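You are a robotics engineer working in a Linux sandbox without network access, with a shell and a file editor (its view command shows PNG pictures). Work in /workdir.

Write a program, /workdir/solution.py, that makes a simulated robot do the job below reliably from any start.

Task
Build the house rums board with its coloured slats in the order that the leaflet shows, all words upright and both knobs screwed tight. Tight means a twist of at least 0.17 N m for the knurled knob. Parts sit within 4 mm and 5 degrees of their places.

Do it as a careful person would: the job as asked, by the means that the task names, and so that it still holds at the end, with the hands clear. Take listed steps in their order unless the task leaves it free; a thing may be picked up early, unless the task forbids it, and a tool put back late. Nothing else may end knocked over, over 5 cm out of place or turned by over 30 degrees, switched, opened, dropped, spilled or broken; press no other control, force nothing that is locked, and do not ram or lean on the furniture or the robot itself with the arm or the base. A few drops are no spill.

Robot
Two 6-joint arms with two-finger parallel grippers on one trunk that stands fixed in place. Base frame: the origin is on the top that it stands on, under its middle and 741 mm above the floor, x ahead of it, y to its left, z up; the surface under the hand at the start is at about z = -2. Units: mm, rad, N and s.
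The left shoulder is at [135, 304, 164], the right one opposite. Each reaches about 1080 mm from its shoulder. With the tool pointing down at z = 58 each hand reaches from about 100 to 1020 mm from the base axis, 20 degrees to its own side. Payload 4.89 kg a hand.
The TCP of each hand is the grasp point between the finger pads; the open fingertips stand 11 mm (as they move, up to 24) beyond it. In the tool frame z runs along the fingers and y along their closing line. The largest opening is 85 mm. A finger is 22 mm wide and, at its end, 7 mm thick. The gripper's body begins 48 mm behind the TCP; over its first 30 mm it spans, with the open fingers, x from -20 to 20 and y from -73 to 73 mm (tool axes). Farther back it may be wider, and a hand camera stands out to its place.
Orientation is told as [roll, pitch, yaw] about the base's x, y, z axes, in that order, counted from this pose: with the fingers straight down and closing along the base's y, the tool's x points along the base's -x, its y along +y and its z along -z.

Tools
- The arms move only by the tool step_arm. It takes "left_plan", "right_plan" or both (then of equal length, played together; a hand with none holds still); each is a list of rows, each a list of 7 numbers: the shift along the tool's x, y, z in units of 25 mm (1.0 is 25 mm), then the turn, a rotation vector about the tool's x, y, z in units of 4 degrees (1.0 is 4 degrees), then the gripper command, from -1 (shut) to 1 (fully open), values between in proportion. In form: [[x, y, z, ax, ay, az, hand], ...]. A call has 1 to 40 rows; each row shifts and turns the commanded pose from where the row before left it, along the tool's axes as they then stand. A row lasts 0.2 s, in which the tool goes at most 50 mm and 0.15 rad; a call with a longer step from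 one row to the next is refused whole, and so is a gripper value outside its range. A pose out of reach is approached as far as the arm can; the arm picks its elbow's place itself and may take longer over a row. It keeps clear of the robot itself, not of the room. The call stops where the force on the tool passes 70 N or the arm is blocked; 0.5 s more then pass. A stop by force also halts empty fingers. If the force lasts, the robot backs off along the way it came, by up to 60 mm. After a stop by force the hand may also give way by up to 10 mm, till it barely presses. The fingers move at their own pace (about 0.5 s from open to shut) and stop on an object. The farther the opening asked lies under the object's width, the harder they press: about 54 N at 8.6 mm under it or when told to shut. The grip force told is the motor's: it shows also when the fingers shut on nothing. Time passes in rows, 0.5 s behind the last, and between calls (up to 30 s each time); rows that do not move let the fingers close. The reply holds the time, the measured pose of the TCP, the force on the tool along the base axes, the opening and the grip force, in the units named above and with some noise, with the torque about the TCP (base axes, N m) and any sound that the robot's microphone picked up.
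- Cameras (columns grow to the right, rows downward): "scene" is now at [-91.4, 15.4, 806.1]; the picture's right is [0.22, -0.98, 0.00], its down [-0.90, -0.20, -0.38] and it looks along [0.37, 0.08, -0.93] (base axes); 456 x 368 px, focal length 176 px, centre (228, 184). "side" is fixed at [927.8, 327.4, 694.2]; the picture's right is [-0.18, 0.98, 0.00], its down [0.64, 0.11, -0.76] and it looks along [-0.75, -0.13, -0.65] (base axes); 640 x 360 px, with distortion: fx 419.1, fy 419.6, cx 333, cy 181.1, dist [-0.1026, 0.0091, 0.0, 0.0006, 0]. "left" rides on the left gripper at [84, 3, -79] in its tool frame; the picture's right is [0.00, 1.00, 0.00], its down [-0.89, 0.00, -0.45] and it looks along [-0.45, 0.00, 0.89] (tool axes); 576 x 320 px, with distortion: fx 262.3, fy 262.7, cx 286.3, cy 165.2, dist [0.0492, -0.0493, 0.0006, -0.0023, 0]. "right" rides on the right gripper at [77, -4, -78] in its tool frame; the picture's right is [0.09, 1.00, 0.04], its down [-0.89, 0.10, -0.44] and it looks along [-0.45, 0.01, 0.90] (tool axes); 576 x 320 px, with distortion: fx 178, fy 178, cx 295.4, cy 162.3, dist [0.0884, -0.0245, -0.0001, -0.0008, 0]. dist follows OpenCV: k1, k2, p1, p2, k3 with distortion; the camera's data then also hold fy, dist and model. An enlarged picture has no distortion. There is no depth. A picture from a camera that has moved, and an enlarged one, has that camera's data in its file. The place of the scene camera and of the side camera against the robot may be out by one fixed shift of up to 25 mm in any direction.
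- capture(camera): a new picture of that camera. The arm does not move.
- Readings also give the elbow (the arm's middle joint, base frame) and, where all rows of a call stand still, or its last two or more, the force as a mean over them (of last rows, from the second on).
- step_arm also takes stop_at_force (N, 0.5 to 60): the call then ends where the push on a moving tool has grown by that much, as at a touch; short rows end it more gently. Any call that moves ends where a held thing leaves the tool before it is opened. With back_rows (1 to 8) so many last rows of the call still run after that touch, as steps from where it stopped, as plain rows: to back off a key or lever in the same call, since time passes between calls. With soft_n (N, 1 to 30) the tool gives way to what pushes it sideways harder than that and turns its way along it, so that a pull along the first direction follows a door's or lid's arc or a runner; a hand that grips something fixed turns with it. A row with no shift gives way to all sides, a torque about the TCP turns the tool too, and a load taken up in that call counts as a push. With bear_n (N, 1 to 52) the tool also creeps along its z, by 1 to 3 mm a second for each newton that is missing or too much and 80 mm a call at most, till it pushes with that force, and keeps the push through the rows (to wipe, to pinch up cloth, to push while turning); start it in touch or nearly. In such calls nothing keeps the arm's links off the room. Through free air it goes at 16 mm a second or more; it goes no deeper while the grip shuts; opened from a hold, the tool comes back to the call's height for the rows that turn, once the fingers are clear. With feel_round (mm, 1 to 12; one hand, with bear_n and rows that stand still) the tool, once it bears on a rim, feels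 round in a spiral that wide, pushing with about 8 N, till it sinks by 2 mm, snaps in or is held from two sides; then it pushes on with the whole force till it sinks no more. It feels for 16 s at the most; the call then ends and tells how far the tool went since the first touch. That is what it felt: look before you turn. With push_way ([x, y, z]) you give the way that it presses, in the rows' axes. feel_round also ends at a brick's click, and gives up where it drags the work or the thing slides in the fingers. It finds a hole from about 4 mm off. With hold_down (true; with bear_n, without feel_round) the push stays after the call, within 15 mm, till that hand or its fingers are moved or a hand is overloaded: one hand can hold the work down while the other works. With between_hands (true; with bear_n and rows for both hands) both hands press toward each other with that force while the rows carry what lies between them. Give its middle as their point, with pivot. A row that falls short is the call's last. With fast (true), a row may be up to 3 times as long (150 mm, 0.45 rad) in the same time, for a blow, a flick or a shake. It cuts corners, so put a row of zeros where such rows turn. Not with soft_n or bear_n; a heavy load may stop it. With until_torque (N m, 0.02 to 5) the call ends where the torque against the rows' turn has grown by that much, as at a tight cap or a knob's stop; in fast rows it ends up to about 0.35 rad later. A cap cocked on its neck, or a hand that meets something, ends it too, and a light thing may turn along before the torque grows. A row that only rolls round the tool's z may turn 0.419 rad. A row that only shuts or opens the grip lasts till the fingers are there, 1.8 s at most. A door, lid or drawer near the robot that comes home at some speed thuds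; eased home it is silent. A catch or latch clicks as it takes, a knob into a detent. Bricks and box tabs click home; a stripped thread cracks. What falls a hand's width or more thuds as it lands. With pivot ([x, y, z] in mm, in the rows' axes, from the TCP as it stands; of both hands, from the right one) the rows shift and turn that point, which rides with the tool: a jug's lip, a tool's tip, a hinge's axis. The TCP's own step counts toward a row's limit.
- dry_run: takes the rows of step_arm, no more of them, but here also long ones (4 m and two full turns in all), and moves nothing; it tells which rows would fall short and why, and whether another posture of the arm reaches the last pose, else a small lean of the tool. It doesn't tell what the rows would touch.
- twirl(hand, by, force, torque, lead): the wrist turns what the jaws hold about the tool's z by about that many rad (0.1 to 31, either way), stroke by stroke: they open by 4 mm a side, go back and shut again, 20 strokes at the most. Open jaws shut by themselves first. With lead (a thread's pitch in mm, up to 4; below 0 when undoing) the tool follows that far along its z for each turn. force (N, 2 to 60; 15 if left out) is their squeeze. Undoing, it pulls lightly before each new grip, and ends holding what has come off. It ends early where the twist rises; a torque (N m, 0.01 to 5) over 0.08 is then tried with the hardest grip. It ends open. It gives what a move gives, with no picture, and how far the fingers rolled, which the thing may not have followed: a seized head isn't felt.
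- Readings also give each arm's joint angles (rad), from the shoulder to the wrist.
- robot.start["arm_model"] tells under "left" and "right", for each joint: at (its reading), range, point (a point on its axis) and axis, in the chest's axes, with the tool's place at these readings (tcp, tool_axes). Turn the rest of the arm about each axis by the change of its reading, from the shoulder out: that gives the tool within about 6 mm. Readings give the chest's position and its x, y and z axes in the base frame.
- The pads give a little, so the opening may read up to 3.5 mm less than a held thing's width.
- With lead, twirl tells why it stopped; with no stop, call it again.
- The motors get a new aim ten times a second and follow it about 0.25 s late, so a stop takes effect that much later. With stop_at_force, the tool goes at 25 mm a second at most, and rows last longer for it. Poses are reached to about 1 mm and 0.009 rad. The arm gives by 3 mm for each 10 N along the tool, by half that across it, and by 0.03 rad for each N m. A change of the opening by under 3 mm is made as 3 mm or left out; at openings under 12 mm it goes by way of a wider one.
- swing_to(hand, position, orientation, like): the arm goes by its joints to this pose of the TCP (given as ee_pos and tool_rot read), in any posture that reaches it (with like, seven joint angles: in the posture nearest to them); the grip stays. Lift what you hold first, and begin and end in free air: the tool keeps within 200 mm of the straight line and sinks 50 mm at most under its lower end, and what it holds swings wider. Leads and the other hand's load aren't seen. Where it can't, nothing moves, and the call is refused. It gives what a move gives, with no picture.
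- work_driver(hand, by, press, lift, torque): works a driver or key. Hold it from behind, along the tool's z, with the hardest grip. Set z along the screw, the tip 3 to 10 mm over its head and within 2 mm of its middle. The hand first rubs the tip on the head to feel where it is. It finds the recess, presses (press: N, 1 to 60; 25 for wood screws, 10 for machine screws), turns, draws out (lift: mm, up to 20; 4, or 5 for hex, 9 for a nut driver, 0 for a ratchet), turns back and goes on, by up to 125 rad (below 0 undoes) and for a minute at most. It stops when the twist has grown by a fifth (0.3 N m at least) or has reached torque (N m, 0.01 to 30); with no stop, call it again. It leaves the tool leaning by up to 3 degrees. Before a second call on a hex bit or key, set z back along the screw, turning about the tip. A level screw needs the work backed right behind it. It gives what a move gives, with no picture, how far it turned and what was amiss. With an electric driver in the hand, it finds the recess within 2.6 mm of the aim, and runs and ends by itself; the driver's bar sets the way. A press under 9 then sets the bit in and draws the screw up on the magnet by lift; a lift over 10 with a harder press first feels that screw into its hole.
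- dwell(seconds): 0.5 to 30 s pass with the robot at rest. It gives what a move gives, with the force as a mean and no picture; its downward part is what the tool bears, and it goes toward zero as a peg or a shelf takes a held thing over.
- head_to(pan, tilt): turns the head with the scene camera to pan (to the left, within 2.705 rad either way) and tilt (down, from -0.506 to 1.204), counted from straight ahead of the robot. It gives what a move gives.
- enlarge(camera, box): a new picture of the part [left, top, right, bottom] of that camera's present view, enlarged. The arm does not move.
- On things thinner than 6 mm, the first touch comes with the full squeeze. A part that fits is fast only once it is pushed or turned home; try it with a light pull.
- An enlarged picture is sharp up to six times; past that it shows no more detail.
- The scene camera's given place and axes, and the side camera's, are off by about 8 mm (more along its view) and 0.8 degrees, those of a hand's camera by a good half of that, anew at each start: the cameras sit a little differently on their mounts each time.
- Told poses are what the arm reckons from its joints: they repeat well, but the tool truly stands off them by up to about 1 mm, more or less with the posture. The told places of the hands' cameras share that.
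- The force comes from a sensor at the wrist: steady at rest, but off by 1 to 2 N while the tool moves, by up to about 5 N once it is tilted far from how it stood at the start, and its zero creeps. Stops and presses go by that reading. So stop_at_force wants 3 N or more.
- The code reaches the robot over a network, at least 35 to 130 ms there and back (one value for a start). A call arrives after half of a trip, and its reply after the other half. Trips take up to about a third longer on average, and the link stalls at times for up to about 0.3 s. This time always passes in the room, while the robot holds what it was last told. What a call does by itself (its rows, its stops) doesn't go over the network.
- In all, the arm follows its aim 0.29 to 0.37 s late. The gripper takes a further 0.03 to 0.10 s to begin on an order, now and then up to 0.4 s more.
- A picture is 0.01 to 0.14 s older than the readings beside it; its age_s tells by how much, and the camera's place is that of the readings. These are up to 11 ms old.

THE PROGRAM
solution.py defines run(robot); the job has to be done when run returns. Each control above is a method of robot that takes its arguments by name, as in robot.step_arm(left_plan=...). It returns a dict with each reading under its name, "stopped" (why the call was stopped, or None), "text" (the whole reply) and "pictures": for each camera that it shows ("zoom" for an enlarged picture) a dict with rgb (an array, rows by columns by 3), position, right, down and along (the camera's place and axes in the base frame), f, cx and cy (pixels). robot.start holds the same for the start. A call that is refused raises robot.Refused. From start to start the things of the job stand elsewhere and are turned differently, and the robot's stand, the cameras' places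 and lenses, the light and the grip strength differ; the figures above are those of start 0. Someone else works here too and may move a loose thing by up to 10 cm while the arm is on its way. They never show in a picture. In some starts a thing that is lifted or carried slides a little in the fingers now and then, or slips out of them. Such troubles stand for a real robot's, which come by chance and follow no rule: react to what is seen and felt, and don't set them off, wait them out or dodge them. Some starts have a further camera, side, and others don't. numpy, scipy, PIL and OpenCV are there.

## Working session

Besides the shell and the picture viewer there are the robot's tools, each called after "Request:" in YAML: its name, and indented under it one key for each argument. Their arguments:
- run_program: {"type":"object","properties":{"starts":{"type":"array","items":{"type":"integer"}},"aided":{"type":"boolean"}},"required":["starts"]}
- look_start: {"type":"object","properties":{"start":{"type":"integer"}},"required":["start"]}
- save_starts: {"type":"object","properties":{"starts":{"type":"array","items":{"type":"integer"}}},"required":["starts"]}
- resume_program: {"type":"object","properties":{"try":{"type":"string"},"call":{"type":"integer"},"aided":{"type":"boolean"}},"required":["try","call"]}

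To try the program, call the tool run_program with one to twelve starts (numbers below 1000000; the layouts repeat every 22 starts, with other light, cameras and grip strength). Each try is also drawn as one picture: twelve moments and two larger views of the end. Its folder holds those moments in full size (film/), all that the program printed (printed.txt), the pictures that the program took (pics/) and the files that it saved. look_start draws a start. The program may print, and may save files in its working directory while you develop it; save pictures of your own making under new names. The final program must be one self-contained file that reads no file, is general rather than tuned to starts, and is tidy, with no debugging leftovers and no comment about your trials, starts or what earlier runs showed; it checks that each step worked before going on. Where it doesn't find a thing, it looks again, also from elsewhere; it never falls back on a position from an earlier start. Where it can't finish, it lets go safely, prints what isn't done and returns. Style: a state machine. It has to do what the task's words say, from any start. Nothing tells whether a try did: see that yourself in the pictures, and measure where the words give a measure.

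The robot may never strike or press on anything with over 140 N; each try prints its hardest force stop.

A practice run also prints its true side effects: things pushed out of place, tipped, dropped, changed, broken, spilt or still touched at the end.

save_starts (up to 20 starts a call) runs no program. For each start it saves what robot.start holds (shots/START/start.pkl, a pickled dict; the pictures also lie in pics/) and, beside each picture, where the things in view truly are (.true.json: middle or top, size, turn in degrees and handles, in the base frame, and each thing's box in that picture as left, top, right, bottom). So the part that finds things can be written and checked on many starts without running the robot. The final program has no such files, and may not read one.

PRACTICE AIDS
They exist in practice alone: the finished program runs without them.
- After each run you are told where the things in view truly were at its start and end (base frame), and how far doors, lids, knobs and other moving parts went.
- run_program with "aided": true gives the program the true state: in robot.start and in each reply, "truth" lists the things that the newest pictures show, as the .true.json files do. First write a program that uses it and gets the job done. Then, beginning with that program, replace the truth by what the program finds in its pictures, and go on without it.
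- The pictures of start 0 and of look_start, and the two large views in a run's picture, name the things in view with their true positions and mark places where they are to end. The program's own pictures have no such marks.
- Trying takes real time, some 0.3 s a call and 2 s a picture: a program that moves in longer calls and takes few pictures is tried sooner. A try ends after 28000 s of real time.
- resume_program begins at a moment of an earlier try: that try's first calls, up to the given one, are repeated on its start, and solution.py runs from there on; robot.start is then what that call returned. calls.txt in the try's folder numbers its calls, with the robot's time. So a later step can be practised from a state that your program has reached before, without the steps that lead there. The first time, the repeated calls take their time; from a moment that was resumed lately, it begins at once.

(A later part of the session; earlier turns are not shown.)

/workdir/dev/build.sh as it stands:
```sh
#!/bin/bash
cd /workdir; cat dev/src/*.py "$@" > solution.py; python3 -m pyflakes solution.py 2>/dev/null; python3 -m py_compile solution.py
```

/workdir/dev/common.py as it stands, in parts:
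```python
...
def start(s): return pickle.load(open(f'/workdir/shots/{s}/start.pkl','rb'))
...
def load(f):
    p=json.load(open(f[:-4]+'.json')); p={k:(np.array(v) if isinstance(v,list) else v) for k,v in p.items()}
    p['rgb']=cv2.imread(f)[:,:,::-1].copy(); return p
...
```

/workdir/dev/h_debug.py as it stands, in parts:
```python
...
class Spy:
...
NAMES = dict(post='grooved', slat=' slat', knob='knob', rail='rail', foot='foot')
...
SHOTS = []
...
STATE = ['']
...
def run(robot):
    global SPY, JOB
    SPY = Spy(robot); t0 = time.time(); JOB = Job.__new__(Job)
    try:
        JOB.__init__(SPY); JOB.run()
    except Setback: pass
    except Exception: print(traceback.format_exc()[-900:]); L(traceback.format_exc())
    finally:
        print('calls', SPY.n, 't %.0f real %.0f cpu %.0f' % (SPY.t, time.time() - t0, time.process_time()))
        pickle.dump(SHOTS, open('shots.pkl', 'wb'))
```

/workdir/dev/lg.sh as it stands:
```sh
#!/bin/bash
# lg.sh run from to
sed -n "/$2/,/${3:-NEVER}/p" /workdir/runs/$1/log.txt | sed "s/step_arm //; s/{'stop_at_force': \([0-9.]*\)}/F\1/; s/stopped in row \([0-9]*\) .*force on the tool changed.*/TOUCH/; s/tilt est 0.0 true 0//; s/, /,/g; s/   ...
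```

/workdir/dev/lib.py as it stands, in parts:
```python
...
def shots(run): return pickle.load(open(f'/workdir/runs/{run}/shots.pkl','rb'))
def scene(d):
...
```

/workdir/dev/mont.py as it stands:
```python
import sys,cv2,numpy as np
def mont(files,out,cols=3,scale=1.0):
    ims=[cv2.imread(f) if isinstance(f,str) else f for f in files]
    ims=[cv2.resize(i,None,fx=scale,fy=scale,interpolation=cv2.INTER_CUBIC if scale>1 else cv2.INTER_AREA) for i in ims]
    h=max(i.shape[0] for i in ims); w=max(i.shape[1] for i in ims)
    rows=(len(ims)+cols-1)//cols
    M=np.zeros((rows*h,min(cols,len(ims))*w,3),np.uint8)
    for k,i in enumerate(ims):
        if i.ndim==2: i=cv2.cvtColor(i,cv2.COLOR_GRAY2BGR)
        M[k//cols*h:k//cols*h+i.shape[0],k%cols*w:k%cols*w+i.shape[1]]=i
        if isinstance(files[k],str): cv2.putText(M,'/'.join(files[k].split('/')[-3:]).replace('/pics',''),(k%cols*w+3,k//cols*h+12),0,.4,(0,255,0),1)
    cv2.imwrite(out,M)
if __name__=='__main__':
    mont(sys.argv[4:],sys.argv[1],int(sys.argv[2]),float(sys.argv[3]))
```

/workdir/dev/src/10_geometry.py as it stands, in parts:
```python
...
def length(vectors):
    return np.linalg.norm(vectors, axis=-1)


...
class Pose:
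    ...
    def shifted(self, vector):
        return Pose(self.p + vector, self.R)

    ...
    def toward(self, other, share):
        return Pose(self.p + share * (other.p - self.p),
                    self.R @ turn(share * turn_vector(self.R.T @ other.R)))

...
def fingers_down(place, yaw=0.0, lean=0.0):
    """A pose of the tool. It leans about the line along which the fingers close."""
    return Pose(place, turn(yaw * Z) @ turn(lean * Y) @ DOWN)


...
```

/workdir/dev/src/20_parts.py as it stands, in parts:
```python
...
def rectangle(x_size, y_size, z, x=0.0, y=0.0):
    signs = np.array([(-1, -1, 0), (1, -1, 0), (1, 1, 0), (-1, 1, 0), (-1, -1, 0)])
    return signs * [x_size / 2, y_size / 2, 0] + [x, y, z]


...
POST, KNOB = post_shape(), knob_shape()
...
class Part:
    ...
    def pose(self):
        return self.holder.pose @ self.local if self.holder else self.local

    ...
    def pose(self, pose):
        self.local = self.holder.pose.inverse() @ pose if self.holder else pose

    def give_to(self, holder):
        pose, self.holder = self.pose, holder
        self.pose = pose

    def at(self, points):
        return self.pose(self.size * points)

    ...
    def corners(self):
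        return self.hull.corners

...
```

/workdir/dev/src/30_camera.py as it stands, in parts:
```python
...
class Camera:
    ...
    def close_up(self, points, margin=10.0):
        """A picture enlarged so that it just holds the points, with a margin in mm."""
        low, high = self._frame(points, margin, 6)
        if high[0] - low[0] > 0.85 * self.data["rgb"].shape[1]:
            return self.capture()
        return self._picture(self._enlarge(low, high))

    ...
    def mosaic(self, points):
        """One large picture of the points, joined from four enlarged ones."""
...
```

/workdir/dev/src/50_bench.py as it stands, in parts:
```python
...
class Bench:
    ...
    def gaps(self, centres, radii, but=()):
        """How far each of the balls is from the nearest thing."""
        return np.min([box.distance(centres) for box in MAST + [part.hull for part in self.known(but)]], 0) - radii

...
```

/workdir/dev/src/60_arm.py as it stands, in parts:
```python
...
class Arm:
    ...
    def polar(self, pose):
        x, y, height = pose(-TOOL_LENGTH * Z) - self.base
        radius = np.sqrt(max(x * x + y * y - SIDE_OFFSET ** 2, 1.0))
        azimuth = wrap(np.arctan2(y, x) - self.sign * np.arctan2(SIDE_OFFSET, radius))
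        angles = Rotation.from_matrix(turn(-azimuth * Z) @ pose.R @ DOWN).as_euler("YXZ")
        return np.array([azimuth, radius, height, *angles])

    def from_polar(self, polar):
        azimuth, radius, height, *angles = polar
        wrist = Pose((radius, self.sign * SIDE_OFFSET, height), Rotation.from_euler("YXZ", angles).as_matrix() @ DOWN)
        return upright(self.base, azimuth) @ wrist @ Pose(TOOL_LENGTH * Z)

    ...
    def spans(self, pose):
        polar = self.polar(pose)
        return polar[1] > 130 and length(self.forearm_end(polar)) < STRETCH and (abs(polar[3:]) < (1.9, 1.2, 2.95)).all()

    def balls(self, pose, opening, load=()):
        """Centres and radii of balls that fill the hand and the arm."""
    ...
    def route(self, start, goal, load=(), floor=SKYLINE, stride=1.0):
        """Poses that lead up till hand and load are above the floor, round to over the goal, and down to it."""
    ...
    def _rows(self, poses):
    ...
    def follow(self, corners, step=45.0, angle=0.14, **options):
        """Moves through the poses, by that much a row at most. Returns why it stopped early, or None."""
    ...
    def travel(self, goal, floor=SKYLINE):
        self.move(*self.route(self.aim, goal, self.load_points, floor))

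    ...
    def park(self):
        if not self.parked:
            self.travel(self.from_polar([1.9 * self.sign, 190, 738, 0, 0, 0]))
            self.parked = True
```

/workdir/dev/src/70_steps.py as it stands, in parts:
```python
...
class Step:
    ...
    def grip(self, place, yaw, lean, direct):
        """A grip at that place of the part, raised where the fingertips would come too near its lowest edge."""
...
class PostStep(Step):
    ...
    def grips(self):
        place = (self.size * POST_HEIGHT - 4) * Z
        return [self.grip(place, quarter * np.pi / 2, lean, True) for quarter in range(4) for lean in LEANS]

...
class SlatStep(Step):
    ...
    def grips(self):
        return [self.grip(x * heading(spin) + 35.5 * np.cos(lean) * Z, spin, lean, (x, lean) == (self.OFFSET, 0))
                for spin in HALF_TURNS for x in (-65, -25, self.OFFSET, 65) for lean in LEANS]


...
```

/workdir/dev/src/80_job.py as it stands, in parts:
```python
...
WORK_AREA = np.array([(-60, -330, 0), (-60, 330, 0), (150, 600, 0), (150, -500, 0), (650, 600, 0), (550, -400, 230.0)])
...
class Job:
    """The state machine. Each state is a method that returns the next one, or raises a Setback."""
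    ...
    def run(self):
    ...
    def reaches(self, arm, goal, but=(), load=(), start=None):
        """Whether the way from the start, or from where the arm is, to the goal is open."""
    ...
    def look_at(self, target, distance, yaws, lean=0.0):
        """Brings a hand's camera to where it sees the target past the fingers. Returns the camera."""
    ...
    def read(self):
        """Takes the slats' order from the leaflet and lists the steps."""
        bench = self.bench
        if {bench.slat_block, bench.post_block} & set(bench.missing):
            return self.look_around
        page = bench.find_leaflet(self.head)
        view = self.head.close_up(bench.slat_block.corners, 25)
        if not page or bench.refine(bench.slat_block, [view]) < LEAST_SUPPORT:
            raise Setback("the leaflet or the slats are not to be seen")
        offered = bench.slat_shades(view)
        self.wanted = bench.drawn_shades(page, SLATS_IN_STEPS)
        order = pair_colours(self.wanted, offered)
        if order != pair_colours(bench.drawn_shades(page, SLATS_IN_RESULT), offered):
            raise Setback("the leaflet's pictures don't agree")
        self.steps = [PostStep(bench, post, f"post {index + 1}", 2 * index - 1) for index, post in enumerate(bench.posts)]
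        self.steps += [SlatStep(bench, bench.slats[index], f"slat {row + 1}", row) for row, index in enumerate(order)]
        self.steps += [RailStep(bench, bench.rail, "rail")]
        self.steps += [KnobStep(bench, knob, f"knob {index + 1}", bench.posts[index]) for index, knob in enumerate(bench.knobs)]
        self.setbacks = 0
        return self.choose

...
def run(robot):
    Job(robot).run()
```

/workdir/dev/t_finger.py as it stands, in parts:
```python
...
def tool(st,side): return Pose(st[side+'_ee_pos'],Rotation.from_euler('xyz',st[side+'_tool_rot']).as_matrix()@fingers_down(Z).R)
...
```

View /workdir/runs/022_start13/film.png

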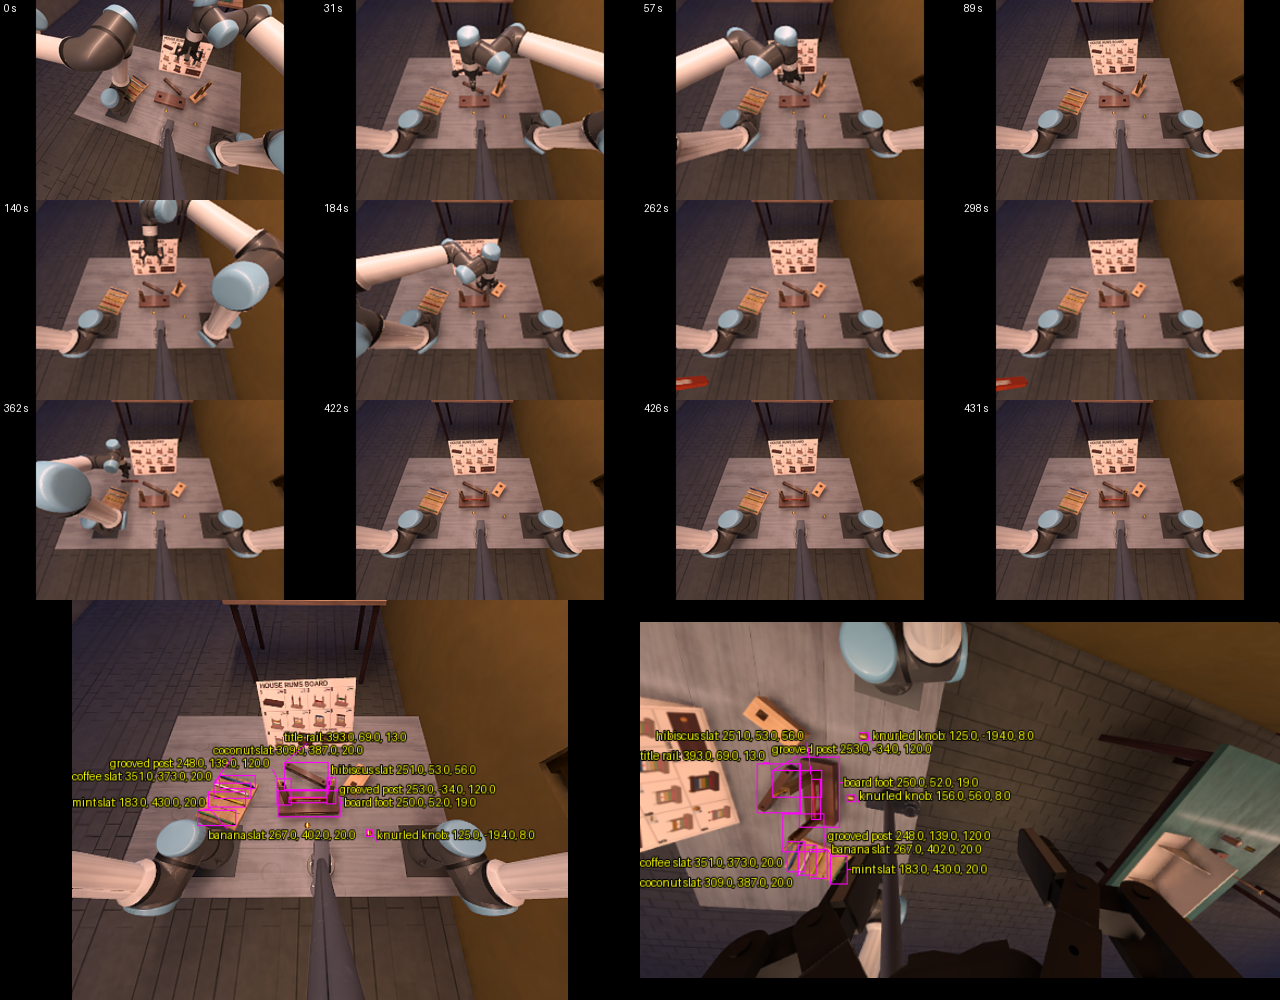

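```bash
cd /workdir/dev; cat >> lib.py <<'E'
class FakeRobot:
    Refused=KeyError
    def __init__(s,st): s.start=pickle.load(open(f'/workdir/shots/{st%22}/start.pkl','rb'))
    def capture(s,camera): return s.start
    def dry_run(s,**k): return {'text':''}
def fake_job(run,state):
    d=[d for d in shots(run) if d['state']==state][-1]; P,B=scene(d); J=Job(FakeRobot(int(run.split('start')[1]))); J.bench=B
    for a in J.arms: a.aim=a.from_polar([1.9*a.sign,190,738,0,0,0]); a.parked=True
    return J,B,P
E
cat > t_plan.py <<'E'
from lib import *
for run,state,tgt in(('022_start13','check post 2',(224,416)),('022_start13','check post 2',(182,430)),('022_start1','check slat 3',(179,406)),('022_start8','check slat 2',(272,454))):
    J,B,P=fake_job(run,state); part=min(B.slats,key=lambda s:length(s.pose.p[:2]-tgt)); st=SlatStep(B,part,'s',0); J.steps=[st]; arm=J.arms[0]; print(run,tgt)
    for g in st.grips():
        p=part.pose@g.tool; c,r=arm.balls(p,26); gp=B.gaps(c,r,[part]); pol=arm.polar(p)
        if g.direct or g.cost>2 and abs(g.tool.p[0])>60: print(' ',g.direct,p.p.round(),p.R[:,2].round(1),'span',arm.spans(p),arm.spans(p.shifted(75*Z)),pol,'gap %.0f'%gp.min(),gp.argmin(),len(gp),J.reaches(arm,p,[part]))
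E
python3 t_plan.py
```

```text
022_start13 (224, 416)
  False [205. 356.  43.] [ 0.2  0.6 -0.8] span True True [  1.21 620.92  64.24  -0.7    0.02   0.02] gap -14 42 58 True
  False [205. 356.  43.] [-0.2 -0.6 -0.8] span False False [  1.22 933.33  64.24   0.7   -0.01   0.02] gap -28 34 58 False
  True [232. 436.  42.] [ 0.  0. -1.] span True True [  1.22 862.06 119.4    0.     0.     0.02] gap -20 29 58 False
  False [247. 479.  43.] [ 0.2  0.6 -0.8] span True True [  1.21 751.59  64.24  -0.7    0.02   0.02] gap -36 37 58 True
  False [247. 479.  43.] [-0.2 -0.6 -0.8] span False False [   1.22 1063.65   64.24    0.7    -0.01    0.01] gap -28 33 58 False
  False [247. 479.  43.] [-0.2 -0.6 -0.8] span False False [   1.22 1063.65   64.24    0.7    -0.01   -3.13] gap -28 33 58 False
  False [247. 479.  43.] [ 0.2  0.6 -0.8] span False False [  1.21 751.59  64.24  -0.7    0.02  -3.12] gap -36 37 58 True
  True [219. 399.  42.] [ 0.  0. -1.] span False False [  1.22 822.93 119.4    0.     0.    -3.12] gap -6 30 58 False
  False [205. 356.  43.] [-0.2 -0.6 -0.8] span False False [  1.22 933.33  64.24   0.7   -0.01  -3.13] gap -28 34 58 False
  False [205. 356.  43.] [ 0.2  0.6 -0.8] span False False [  1.21 620.92  64.24  -0.7    0.02  -3.12] gap -14 42 58 True
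022_start13 (182, 430)
  False [163. 370.  43.] [ 0.2  0.6 -0.8] span True True [  1.28 630.62  64.24  -0.7   -0.03  -0.03] gap -24 40 58 True
  False [163. 370.  43.] [-0.2 -0.6 -0.8] span False False [  1.27 939.82  64.24   0.7    0.02  -0.02] gap -45 29 58 False
  True [190. 450.  42.] [ 0.  0. -1.] span True True [  1.27 869.08 119.4    0.     0.    -0.03] gap -34 29 58 False
  False [205. 493.  43.] [ 0.2  0.6 -0.8] span True True [  1.27 759.63  64.24  -0.7   -0.02  -0.03] gap -38 37 58 True
  False [205. 493.  43.] [-0.2 -0.6 -0.8] span False False [   1.26 1069.35   64.24    0.7     0.01   -0.02] gap -43 29 58 False
  False [205. 493.  43.] [-0.2 -0.6 -0.8] span False False [   1.26 1069.35   64.24    0.7     0.01    3.12] gap -43 29 58 False
  False [205. 493.  43.] [ 0.2  0.6 -0.8] span False False [  1.27 759.63  64.24  -0.7   -0.02   3.12] gap -38 37 58 True
  True [177. 413.  42.] [ 0.  0. -1.] span False False [  1.27 830.28 119.4    0.     0.     3.11] gap -27 30 58 False
  False [163. 370.  43.] [-0.2 -0.6 -0.8] span False False [  1.27 939.82  64.24   0.7    0.02   3.12] gap -45 29 58 False
  False [163. 370.  43.] [ 0.2  0.6 -0.8] span False False [  1.28 630.62  64.24  -0.7   -0.03   3.11] gap -24 40 58 True
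022_start1 (179, 406)
  False [179. 342.  35.] [ 0.   0.6 -0.8] span True True [  1.17 601.91  56.1   -0.67   0.23   0.28] gap -31 40 58 True
  False [179. 342.  35.] [-0.  -0.6 -0.8] span False False [  1.29 915.92  56.1    0.68  -0.15   0.19] gap -53 29 58 False
  True [182. 426.  33.] [ 0.  0. -1.] span True True [  1.27 844.39 111.42   0.     0.     0.26] gap -28 30 58 False
  False [184. 472.  35.] [ 0.   0.6 -0.8] span True True [  1.23 733.42  56.1   -0.68   0.19   0.23] gap -14 40 58 True
  False [184. 472.  35.] [-0.  -0.6 -0.8] span False False [   1.32 1046.62   56.1     0.69   -0.13    0.16] gap -58 29 58 False
  False [184. 472.  35.] [-0.  -0.6 -0.8] span False False [   1.32 1046.62   56.1     0.69   -0.13   -2.98] gap -58 29 58 False
  False [184. 472.  35.] [ 0.   0.6 -0.8] span True True [  1.23 733.42  56.1   -0.68   0.19  -2.91] gap -14 40 58 True
  True [181. 387.  33.] [ 0.  0. -1.] span True True [  1.26 805.1  111.42   0.     0.    -2.87] gap -17 30 58 False
  False [179. 342.  35.] [-0.  -0.6 -0.8] span False False [  1.29 915.92  56.1    0.68  -0.15  -2.96] gap -53 29 58 False
  False [179. 342.  35.] [ 0.   0.6 -0.8] span True True [  1.17 601.91  56.1   -0.67   0.23  -2.86] gap -31 40 58 True
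022_start8 (272, 454)
  False [241. 396.  41.] [ 0.3  0.6 -0.8] span True True [  1.22 673.32  62.93  -0.69  -0.08  -0.1 ] gap 4 30 58 True
  False [241. 396.  41.] [-0.3 -0.6 -0.8] span False False [  1.17 977.04  62.93   0.7    0.06  -0.07] gap -9 29 58 False
  True [280. 470.  40.] [ 0.  0. -1.] span False False [  1.18 907.23 118.1    0.     0.    -0.1 ] gap -12 29 58 False
  False [301. 511.  41.] [ 0.3  0.6 -0.8] span True True [  1.19 799.54  62.93  -0.7   -0.07  -0.08] gap -16 29 58 True
  False [301. 511.  41.] [-0.3 -0.6 -0.8] span False False [   1.16 1105.17   62.93    0.7     0.05   -0.06] gap -4 29 58 False
  False [301. 511.  41.] [-0.3 -0.6 -0.8] span False False [   1.16 1105.17   62.93    0.7     0.05    3.08] gap -4 29 58 False
  False [301. 511.  41.] [ 0.3  0.6 -0.8] span False False [  1.19 799.54  62.93  -0.7   -0.07   3.06] gap -16 29 58 True
  True [262. 436.  40.] [ 0.  0. -1.] span False False [  1.19 869.   118.1    0.     0.     3.04] gap -15 29 58 False
  False [241. 396.  41.] [-0.3 -0.6 -0.8] span False False [  1.17 977.04  62.93   0.7    0.06   3.07] gap -9 29 58 False
  False [241. 396.  41.] [ 0.3  0.6 -0.8] span False False [  1.22 673.32  62.93  -0.69  -0.08   3.04] gap 4 30 58 True
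```

```bash
cd /workdir/dev; python3 - <<'E'
import pickle,numpy as np
s=pickle.load(open('../shots/1/start.pkl','rb'))
for k,v in s['arm_model']['left'].items(): print(k,v)
E
grep -h "dry_run l" ../runs/022_start13/log.txt | sed 's/.*no clear/no clear/' | sort | uniq -c | sort -rn | head; W=300 bash lg.sh 022_start13 "== choose slat 2" "== recover" | tail -5; ls h_*
```

```text
at [-1.56364, -0.31695, 0.0, 1.85249, 1.53519, 1.57027, -1.56312]
range [[-2.96706, 2.96706], [-1.65806, 1.95477], [0.0, 0.0], [0.03491, 2.86234], [-1.15192, 4.76475], [-2.96706, 2.96706], [-3.05433, 3.05433]]
point [[60.0, 420.0, 0.0], [198.0, 419.0, 0.0], [198.0, 419.0, 0.0], [66.1, 287.5, 403.9], [68.9, 679.3, 417.7], [195.8, 678.4, 417.7], [196.6, 778.3, 317.7]]
axis [[0.0, 0.0, -1.0], [-1.0, 0.0072, 0.0], [0.0, 0.0, 0.0], [-1.0, 0.0072, 0.0], [1.0, -0.0072, 0.0], [0.0072, 1.0, -0.0003], [-0.0005, 0.0003, 1.0]]
slides [False, False, False, False, False, False, False]
tcp [196.7, 778.3, 175.6]
tool_axes [[-1.0, -0.0005, -0.0005], [-0.0005, 1.0, -0.0003], [0.0005, -0.0003, -1.0]]
     40 no clear posture reaches the last pose from here)
      9 no clear posture reaches the last pose from here; it does 
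      2 no clear posture reaches the last pose from here; it does w
      1    #341 dry_run l  left hand would fall short: row 15 (row 15: the arm would meet the robot's body; short by 158.0 mm and 0.0 rad; another posture of the arm reaches the last pose)
      1    #329 dry_run l  left hand would fall short: row 15 (row 15: the arm would meet the robot's body; short by 158.0 mm and 0.0 rad; another posture of the arm reaches the last pose)
      1    #317 dry_run l  left hand would fall short: row 15 (row 15: the arm would meet the robot's body; short by 158.0 mm and 0.0 rad; another posture of the arm reaches the last pose)
      1    #305 dry_run l  left hand would fall short: row 15 (row 15: the arm would meet the robot's body; short by 158.0 mm and 0.0 rad; another posture of the arm reaches the last pose)
      1    #293 dry_run l  left hand would fall short: row 15 (row 15: the arm would meet the robot's body; short by 158.0 mm and 0.0 rad; another posture of the arm reaches the last pose)
      1    #281 dry_run l  left hand would fall short: row 15 (row 15: the arm would meet the robot's body; short by 158.0 mm and 0.0 rad; another posture of the arm reaches the last pose)
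      1    #269 dry_run l  left hand would fall short: row 15 (row 15: the arm would meet the robot's body; short by 158.0 mm and 0.0 rad; another posture of the arm reaches the last pose)
 #344 dry_run l left hand would fall short: row 16 (row 16: the arm would meet the robot's body; short by 252.0 mm and 0.0 rad; no clear posture reaches the last pose from here)
 #345 dry_run l left hand would fall short: row 10 (row 10: the arm would meet the robot's body; short by 156.0 mm and 0.0 rad; no clear posture reaches the last pose from here)
 #346 dry_run l left hand would fall short: row 12 (row 12: the arm would meet the robot's body; short by 155.0 mm and 0.0 rad; no clear posture reaches the last pose from here)
!! Setback('no arm reaches the slat')
== finish slat 2 call 346 t 416
h_collect.py
h_debug.py
```

```bash
cd /workdir/dev; grep -h "#248\|#201\|#198\|#19[5-9]" ../runs/022_start13/log.txt | cut -c1-330; cat > h_dry.py <<'E'


def run(robot):
    np.set_printoptions(precision=2, suppress=True, linewidth=220)
    J = Job(robot)
    for a in J.arms: a.park()
    arm = J.arms[1]
    arm.opening = 26
    arm.travel(fingers_down((450, 450, 330), 0))
    for dist in (115, 125, 160):
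        for end in (1, -1):
            for spin in (0, np.pi):
                line = []
                for off in (55, 70):
                    for lean in (30, 40, 50, 60, 70):
                        yaw = np.pi / 2 + spin
                        pose = fingers_down((60 + dist, 420 + end * off, 30), yaw, np.radians(lean) * end * (1 if spin == 0 else -1))
                        t = robot.dry_run(left_plan=arm._rows(arm.route(arm.aim, pose, stride=2)))['text']
                        line.append('%d/%d:%s%s' % (off, lean, 'OK' if 'short' not in t else 'alt' if 'another posture' in t else '-', '' if arm.spans(pose) else '*'))
                print(dist, end, round(spin), *line, arm.polar(pose))
E
cd ..; bash dev/build.sh dev/h_dry.py
```

```text
   #195 step_arm l  [460.4, 233.4, 85.6] [0.002, 0.735, -1.569] [0.3, -3.9, 9.4] [1.38, 0.02, 0.05] 7.2 stops so far: 6, the hardest at 104 N
   #198 step_arm l {'stop_at_force': 4} [460.3, 232.7, 42.8] [0.002, 0.733, -1.572] [1.1, -3.3, 7.8] [1.43, 0.04, 0.04] 7.2 stops so far: 6, the hardest at 104 N
   #199 step_arm l  [460.3, 232.8, 42.7] [0.002, 0.733, -1.572] [1.0, -3.1, 7.6] [1.41, 0.04, 0.04] 7.2 stops so far: 6, the hardest at 104 N
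   #201 step_arm l  [-126.7, 290.7, 660.1] [0.0, -0.009, -1.897] [0.7, -0.4, -0.3] [0.07, 0.08, 0.02] 7.2 stops so far: 6, the hardest at 104 N
   #248 step_arm l  [205.4, 492.4, 245.1] [-0.005, 0.709, 1.239] [0.6, 1.0, 3.3] [0.17, -0.01, -0.04] 26.8 stops so far: 7, the hardest at 104 N stopped in row 37 (left hand): the arm was blocked (arm near the robot's body); the commanded pose is now the measured one
```

Request:
run_program:
  starts: [1]
  aided: true

```text
start 1: the program ran to its end; ended at 31 s after 126 calls; force stops 0; side effects: none; picture: runs/023_start1/film.png
truly, at the start (base frame, mm): board foot middle [309.0, 111.0, 12.0], turned 75.0 degrees; grooved post middle [245.0, -95.0, 108.0], turned 72.0 degrees; grooved post middle [311.0, -116.0, 108.0], turned 75.0 degrees; mint slat middle [222.0, 405.0, 13.0], turned 88.0 degrees; hibiscus slat middle [306.0, 402.0, 13.0], turned -92.0 degrees; coffee slat middle [264.0, 404.0, 13.0], turned 88.0 degrees; banana slat middle [179.0, 406.0, 13.0], turned 88.0 degrees; coconut slat middle [348.0, 401.0, 13.0], turned -92.0 degrees; title rail middle [110.0, 65.0, 6.0], turned 81.0 degrees; knurled knob middle [81.0, -204.0, 1.0], turned -178.0 degrees; knurled knob middle [285.0, -273.0, 1.0], turned 55.0 degrees; leaflet middle [553.0, 75.0, 115.0], turned -98.0 degrees; post block middle [278.0, -105.0, 9.0], turned -108.0 degrees
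truly, at the end (base frame, mm): board foot middle [309.0, 111.0, 12.0], turned 75.0 degrees; grooved post middle [245.0, -95.0, 108.0], turned 72.0 degrees; grooved post middle [311.0, -116.0, 108.0], turned 75.0 degrees; mint slat middle [222.0, 405.0, 13.0], turned 88.0 degrees; hibiscus slat middle [306.0, 402.0, 13.0], turned -92.0 degrees; coffee slat middle [264.0, 404.0, 13.0], turned 88.0 degrees; banana slat middle [179.0, 406.0, 13.0], turned 88.0 degrees; coconut slat middle [348.0, 401.0, 13.0], turned -92.0 degrees; title rail middle [110.0, 65.0, 6.0], turned 81.0 degrees; knurled knob middle [81.0, -204.0, 1.0], turned -178.0 degrees; knurled knob middle [285.0, -273.0, 1.0], turned 55.0 degrees; slat block middle [264.0, 404.0, -1.0], turned -92.0 degrees
115 1 0 55/30:- 55/40:- 55/50:- 55/60:- 55/70:- 70/30:- 70/40:- 70/50:- 70/60:alt 70/70:alt [  1.64 289.3  -51.23   1.22   0.06  -0.02]
115 1 3 55/30:-* 55/40:-* 55/50:alt* 55/60:alt* 55/70:-* 70/30:-* 70/40:-* 70/50:alt* 70/60:-* 70/70:-* [  1.64 289.3  -51.23   1.22   0.06   3.12]
115 -1 0 55/30:- 55/40:- 55/50:- 55/60:- 55/70:- 70/30:- 70/40:OK 70/50:OK 70/60:OK 70/70:OK [ -0.77 289.3  -51.23   1.09   0.74   2.8 ]
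115 -1 3 55/30:- 55/40:- 55/50:- 55/60:- 55/70:- 70/30:- 70/40:OK 70/50:OK 70/60:OK 70/70:OK [ -0.77 289.3  -51.23   1.09   0.74  -0.34]
125 1 0 55/30:- 55/40:- 55/50:- 55/60:- 55/70:alt 70/30:- 70/40:- 70/50:- 70/60:alt 70/70:alt [  1.6  293.42 -51.23   1.22   0.03  -0.01]
125 1 3 55/30:-* 55/40:-* 55/50:alt* 55/60:alt* 55/70:-* 70/30:-* 70/40:alt* 70/50:alt* 70/60:alt* 70/70:-* [  1.6  293.42 -51.23   1.22   0.03   3.13]
125 -1 0 55/30:- 55/40:- 55/50:OK 55/60:OK 55/70:OK 70/30:- 70/40:OK 70/50:OK 70/60:OK 70/70:OK [ -0.74 293.42 -51.23   1.08   0.76   2.79]
125 -1 3 55/30:- 55/40:- 55/50:OK 55/60:OK 55/70:OK 70/30:- 70/40:OK 70/50:OK 70/60:OK 70/70:OK [ -0.74 293.42 -51.23   1.08   0.76  -0.36]
160 1 0 55/30:- 55/40:- 55/50:- 55/60:alt 55/70:alt 70/30:- 70/40:- 70/50:alt 70/60:alt 70/70:alt [  1.49 309.94 -51.23   1.22  -0.08   0.03]
160 1 3 55/30:-* 55/40:alt* 55/50:alt* 55/60:alt* 55/70:-* 70/30:alt* 70/40:alt* 70/50:alt* 70/60:alt* 70/70:-* [  1.49 309.94 -51.23   1.22  -0.08  -3.11]
160 -1 0 55/30:- 55/40:OK 55/50:OK 55/60:OK 55/70:OK 70/30:- 70/40:OK 70/50:OK 70/60:OK 70/70:OK [ -0.67 309.94 -51.23   1.04   0.83   2.73]
160 -1 3 55/30:- 55/40:OK 55/50:OK 55/60:OK 55/70:OK 70/30:- 70/40:OK 70/50:OK 70/60:OK 70/70:OK [ -0.67 309.94 -51.23   1.04   0.83  -0.41]
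```

```bash
cd /workdir
cat > dev/h_drop.py <<'E'

import random
def run(robot):
    global SPY, JOB
    SPY = Spy(robot); J = JOB = Job.__new__(Job); J.__init__(SPY); B = J.bench
    rnd = random.Random(int(robot.start['left_ee_pos'][0] * 10 + robot.start['pictures']['scene']['f'] * 100))
    posts = rnd.random() < 0.5
    try:
        state = J.find_foot
        while state != J.choose:
            try: state = state()
            except Setback: state = J.recover
        for step in J.steps:
            part = step.part; keep = part.shape is POST and not posts
            if posts and step.name in ('slat 3', 'slat 4', 'slat 5'): step.done = True; continue
            try:
                state = J.choose
                while state != J.carry: state = state()
                if keep:
                    while not step.done: state = state()
                    continue
                arm = J.plan.arm
                SPY.capture(camera='scene'); before = [t['centre'] for t in SPY.T]
                goal = fingers_down(B.foot.at(np.array([0, 0, 260.])), arm.aim.yaw + np.pi + rnd.uniform(-.7, .7)); goal.p[2] += -(arm.load.corners[:, 2].min() - arm.aim.p[2])
                way = arm.route(arm.aim, goal, arm.load_points)
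                poses = [arm.aim.toward(way[0], s / 6) for s in range(1, 7)] + way[1:-1]
                rows = arm._rows(poses)[:40]; i = rnd.randrange(len(rows))
                for r in rows[i:]: r[6] = 2 * max(13, arm.width + 4) / 85 - 1
                arm.reply = SPY.step_arm(**{arm.side + '_plan': rows}); arm.aim = arm.pose; arm.opening = 40; arm.load = None
                part.give_to(None); B.missing.append(part); arm.park()
                STATE[0] = 'fallen ' + step.name
                J.head.mosaic(WORK_AREA); SPY.capture(camera='scene')
                ts = [t for t in SPY.T if NAMES[part.name] in t['name']]
                t = max(ts, key=lambda t: min(length(np.subtract(t['centre'], b)) for b in before))
                print(step.name, '%d/%d' % (i, len(rows)), t['name'][:4], [int(x) for x in t['centre']], t['tilt'], end='; ')
                c = np.array(t['centre']); STATE[0] += ' ' + t['name'][:4]
                J.head.close_up(c + rectangle(260, 260, 0))
                for y in (90, -90):
                    cam = J.look_at(c, 300, np.radians(t['yaw'] + y + np.array([0, 30, -30])))
                    if cam: cam.close_up(c + rectangle(150, 150, 0) if part.shape is not KNOB else c + rectangle(50, 50, 0))
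            except (Setback, robot.Refused, ValueError) as e:
                print(step.name, str(e)[:30], end='; ')
                for a in J.arms:
                    if not a.parked: a.load = None; a.grip(40); a.follow([a.aim.shifted(40 * Z)])
            step.done = True
    except Exception: print(traceback.format_exc()[-900:])
    finally: pickle.dump(SHOTS, open('shots.pkl', 'wb'))
E
bash dev/build.sh dev/h_debug.py dev/h_drop.py
```

```text
(no output)
```

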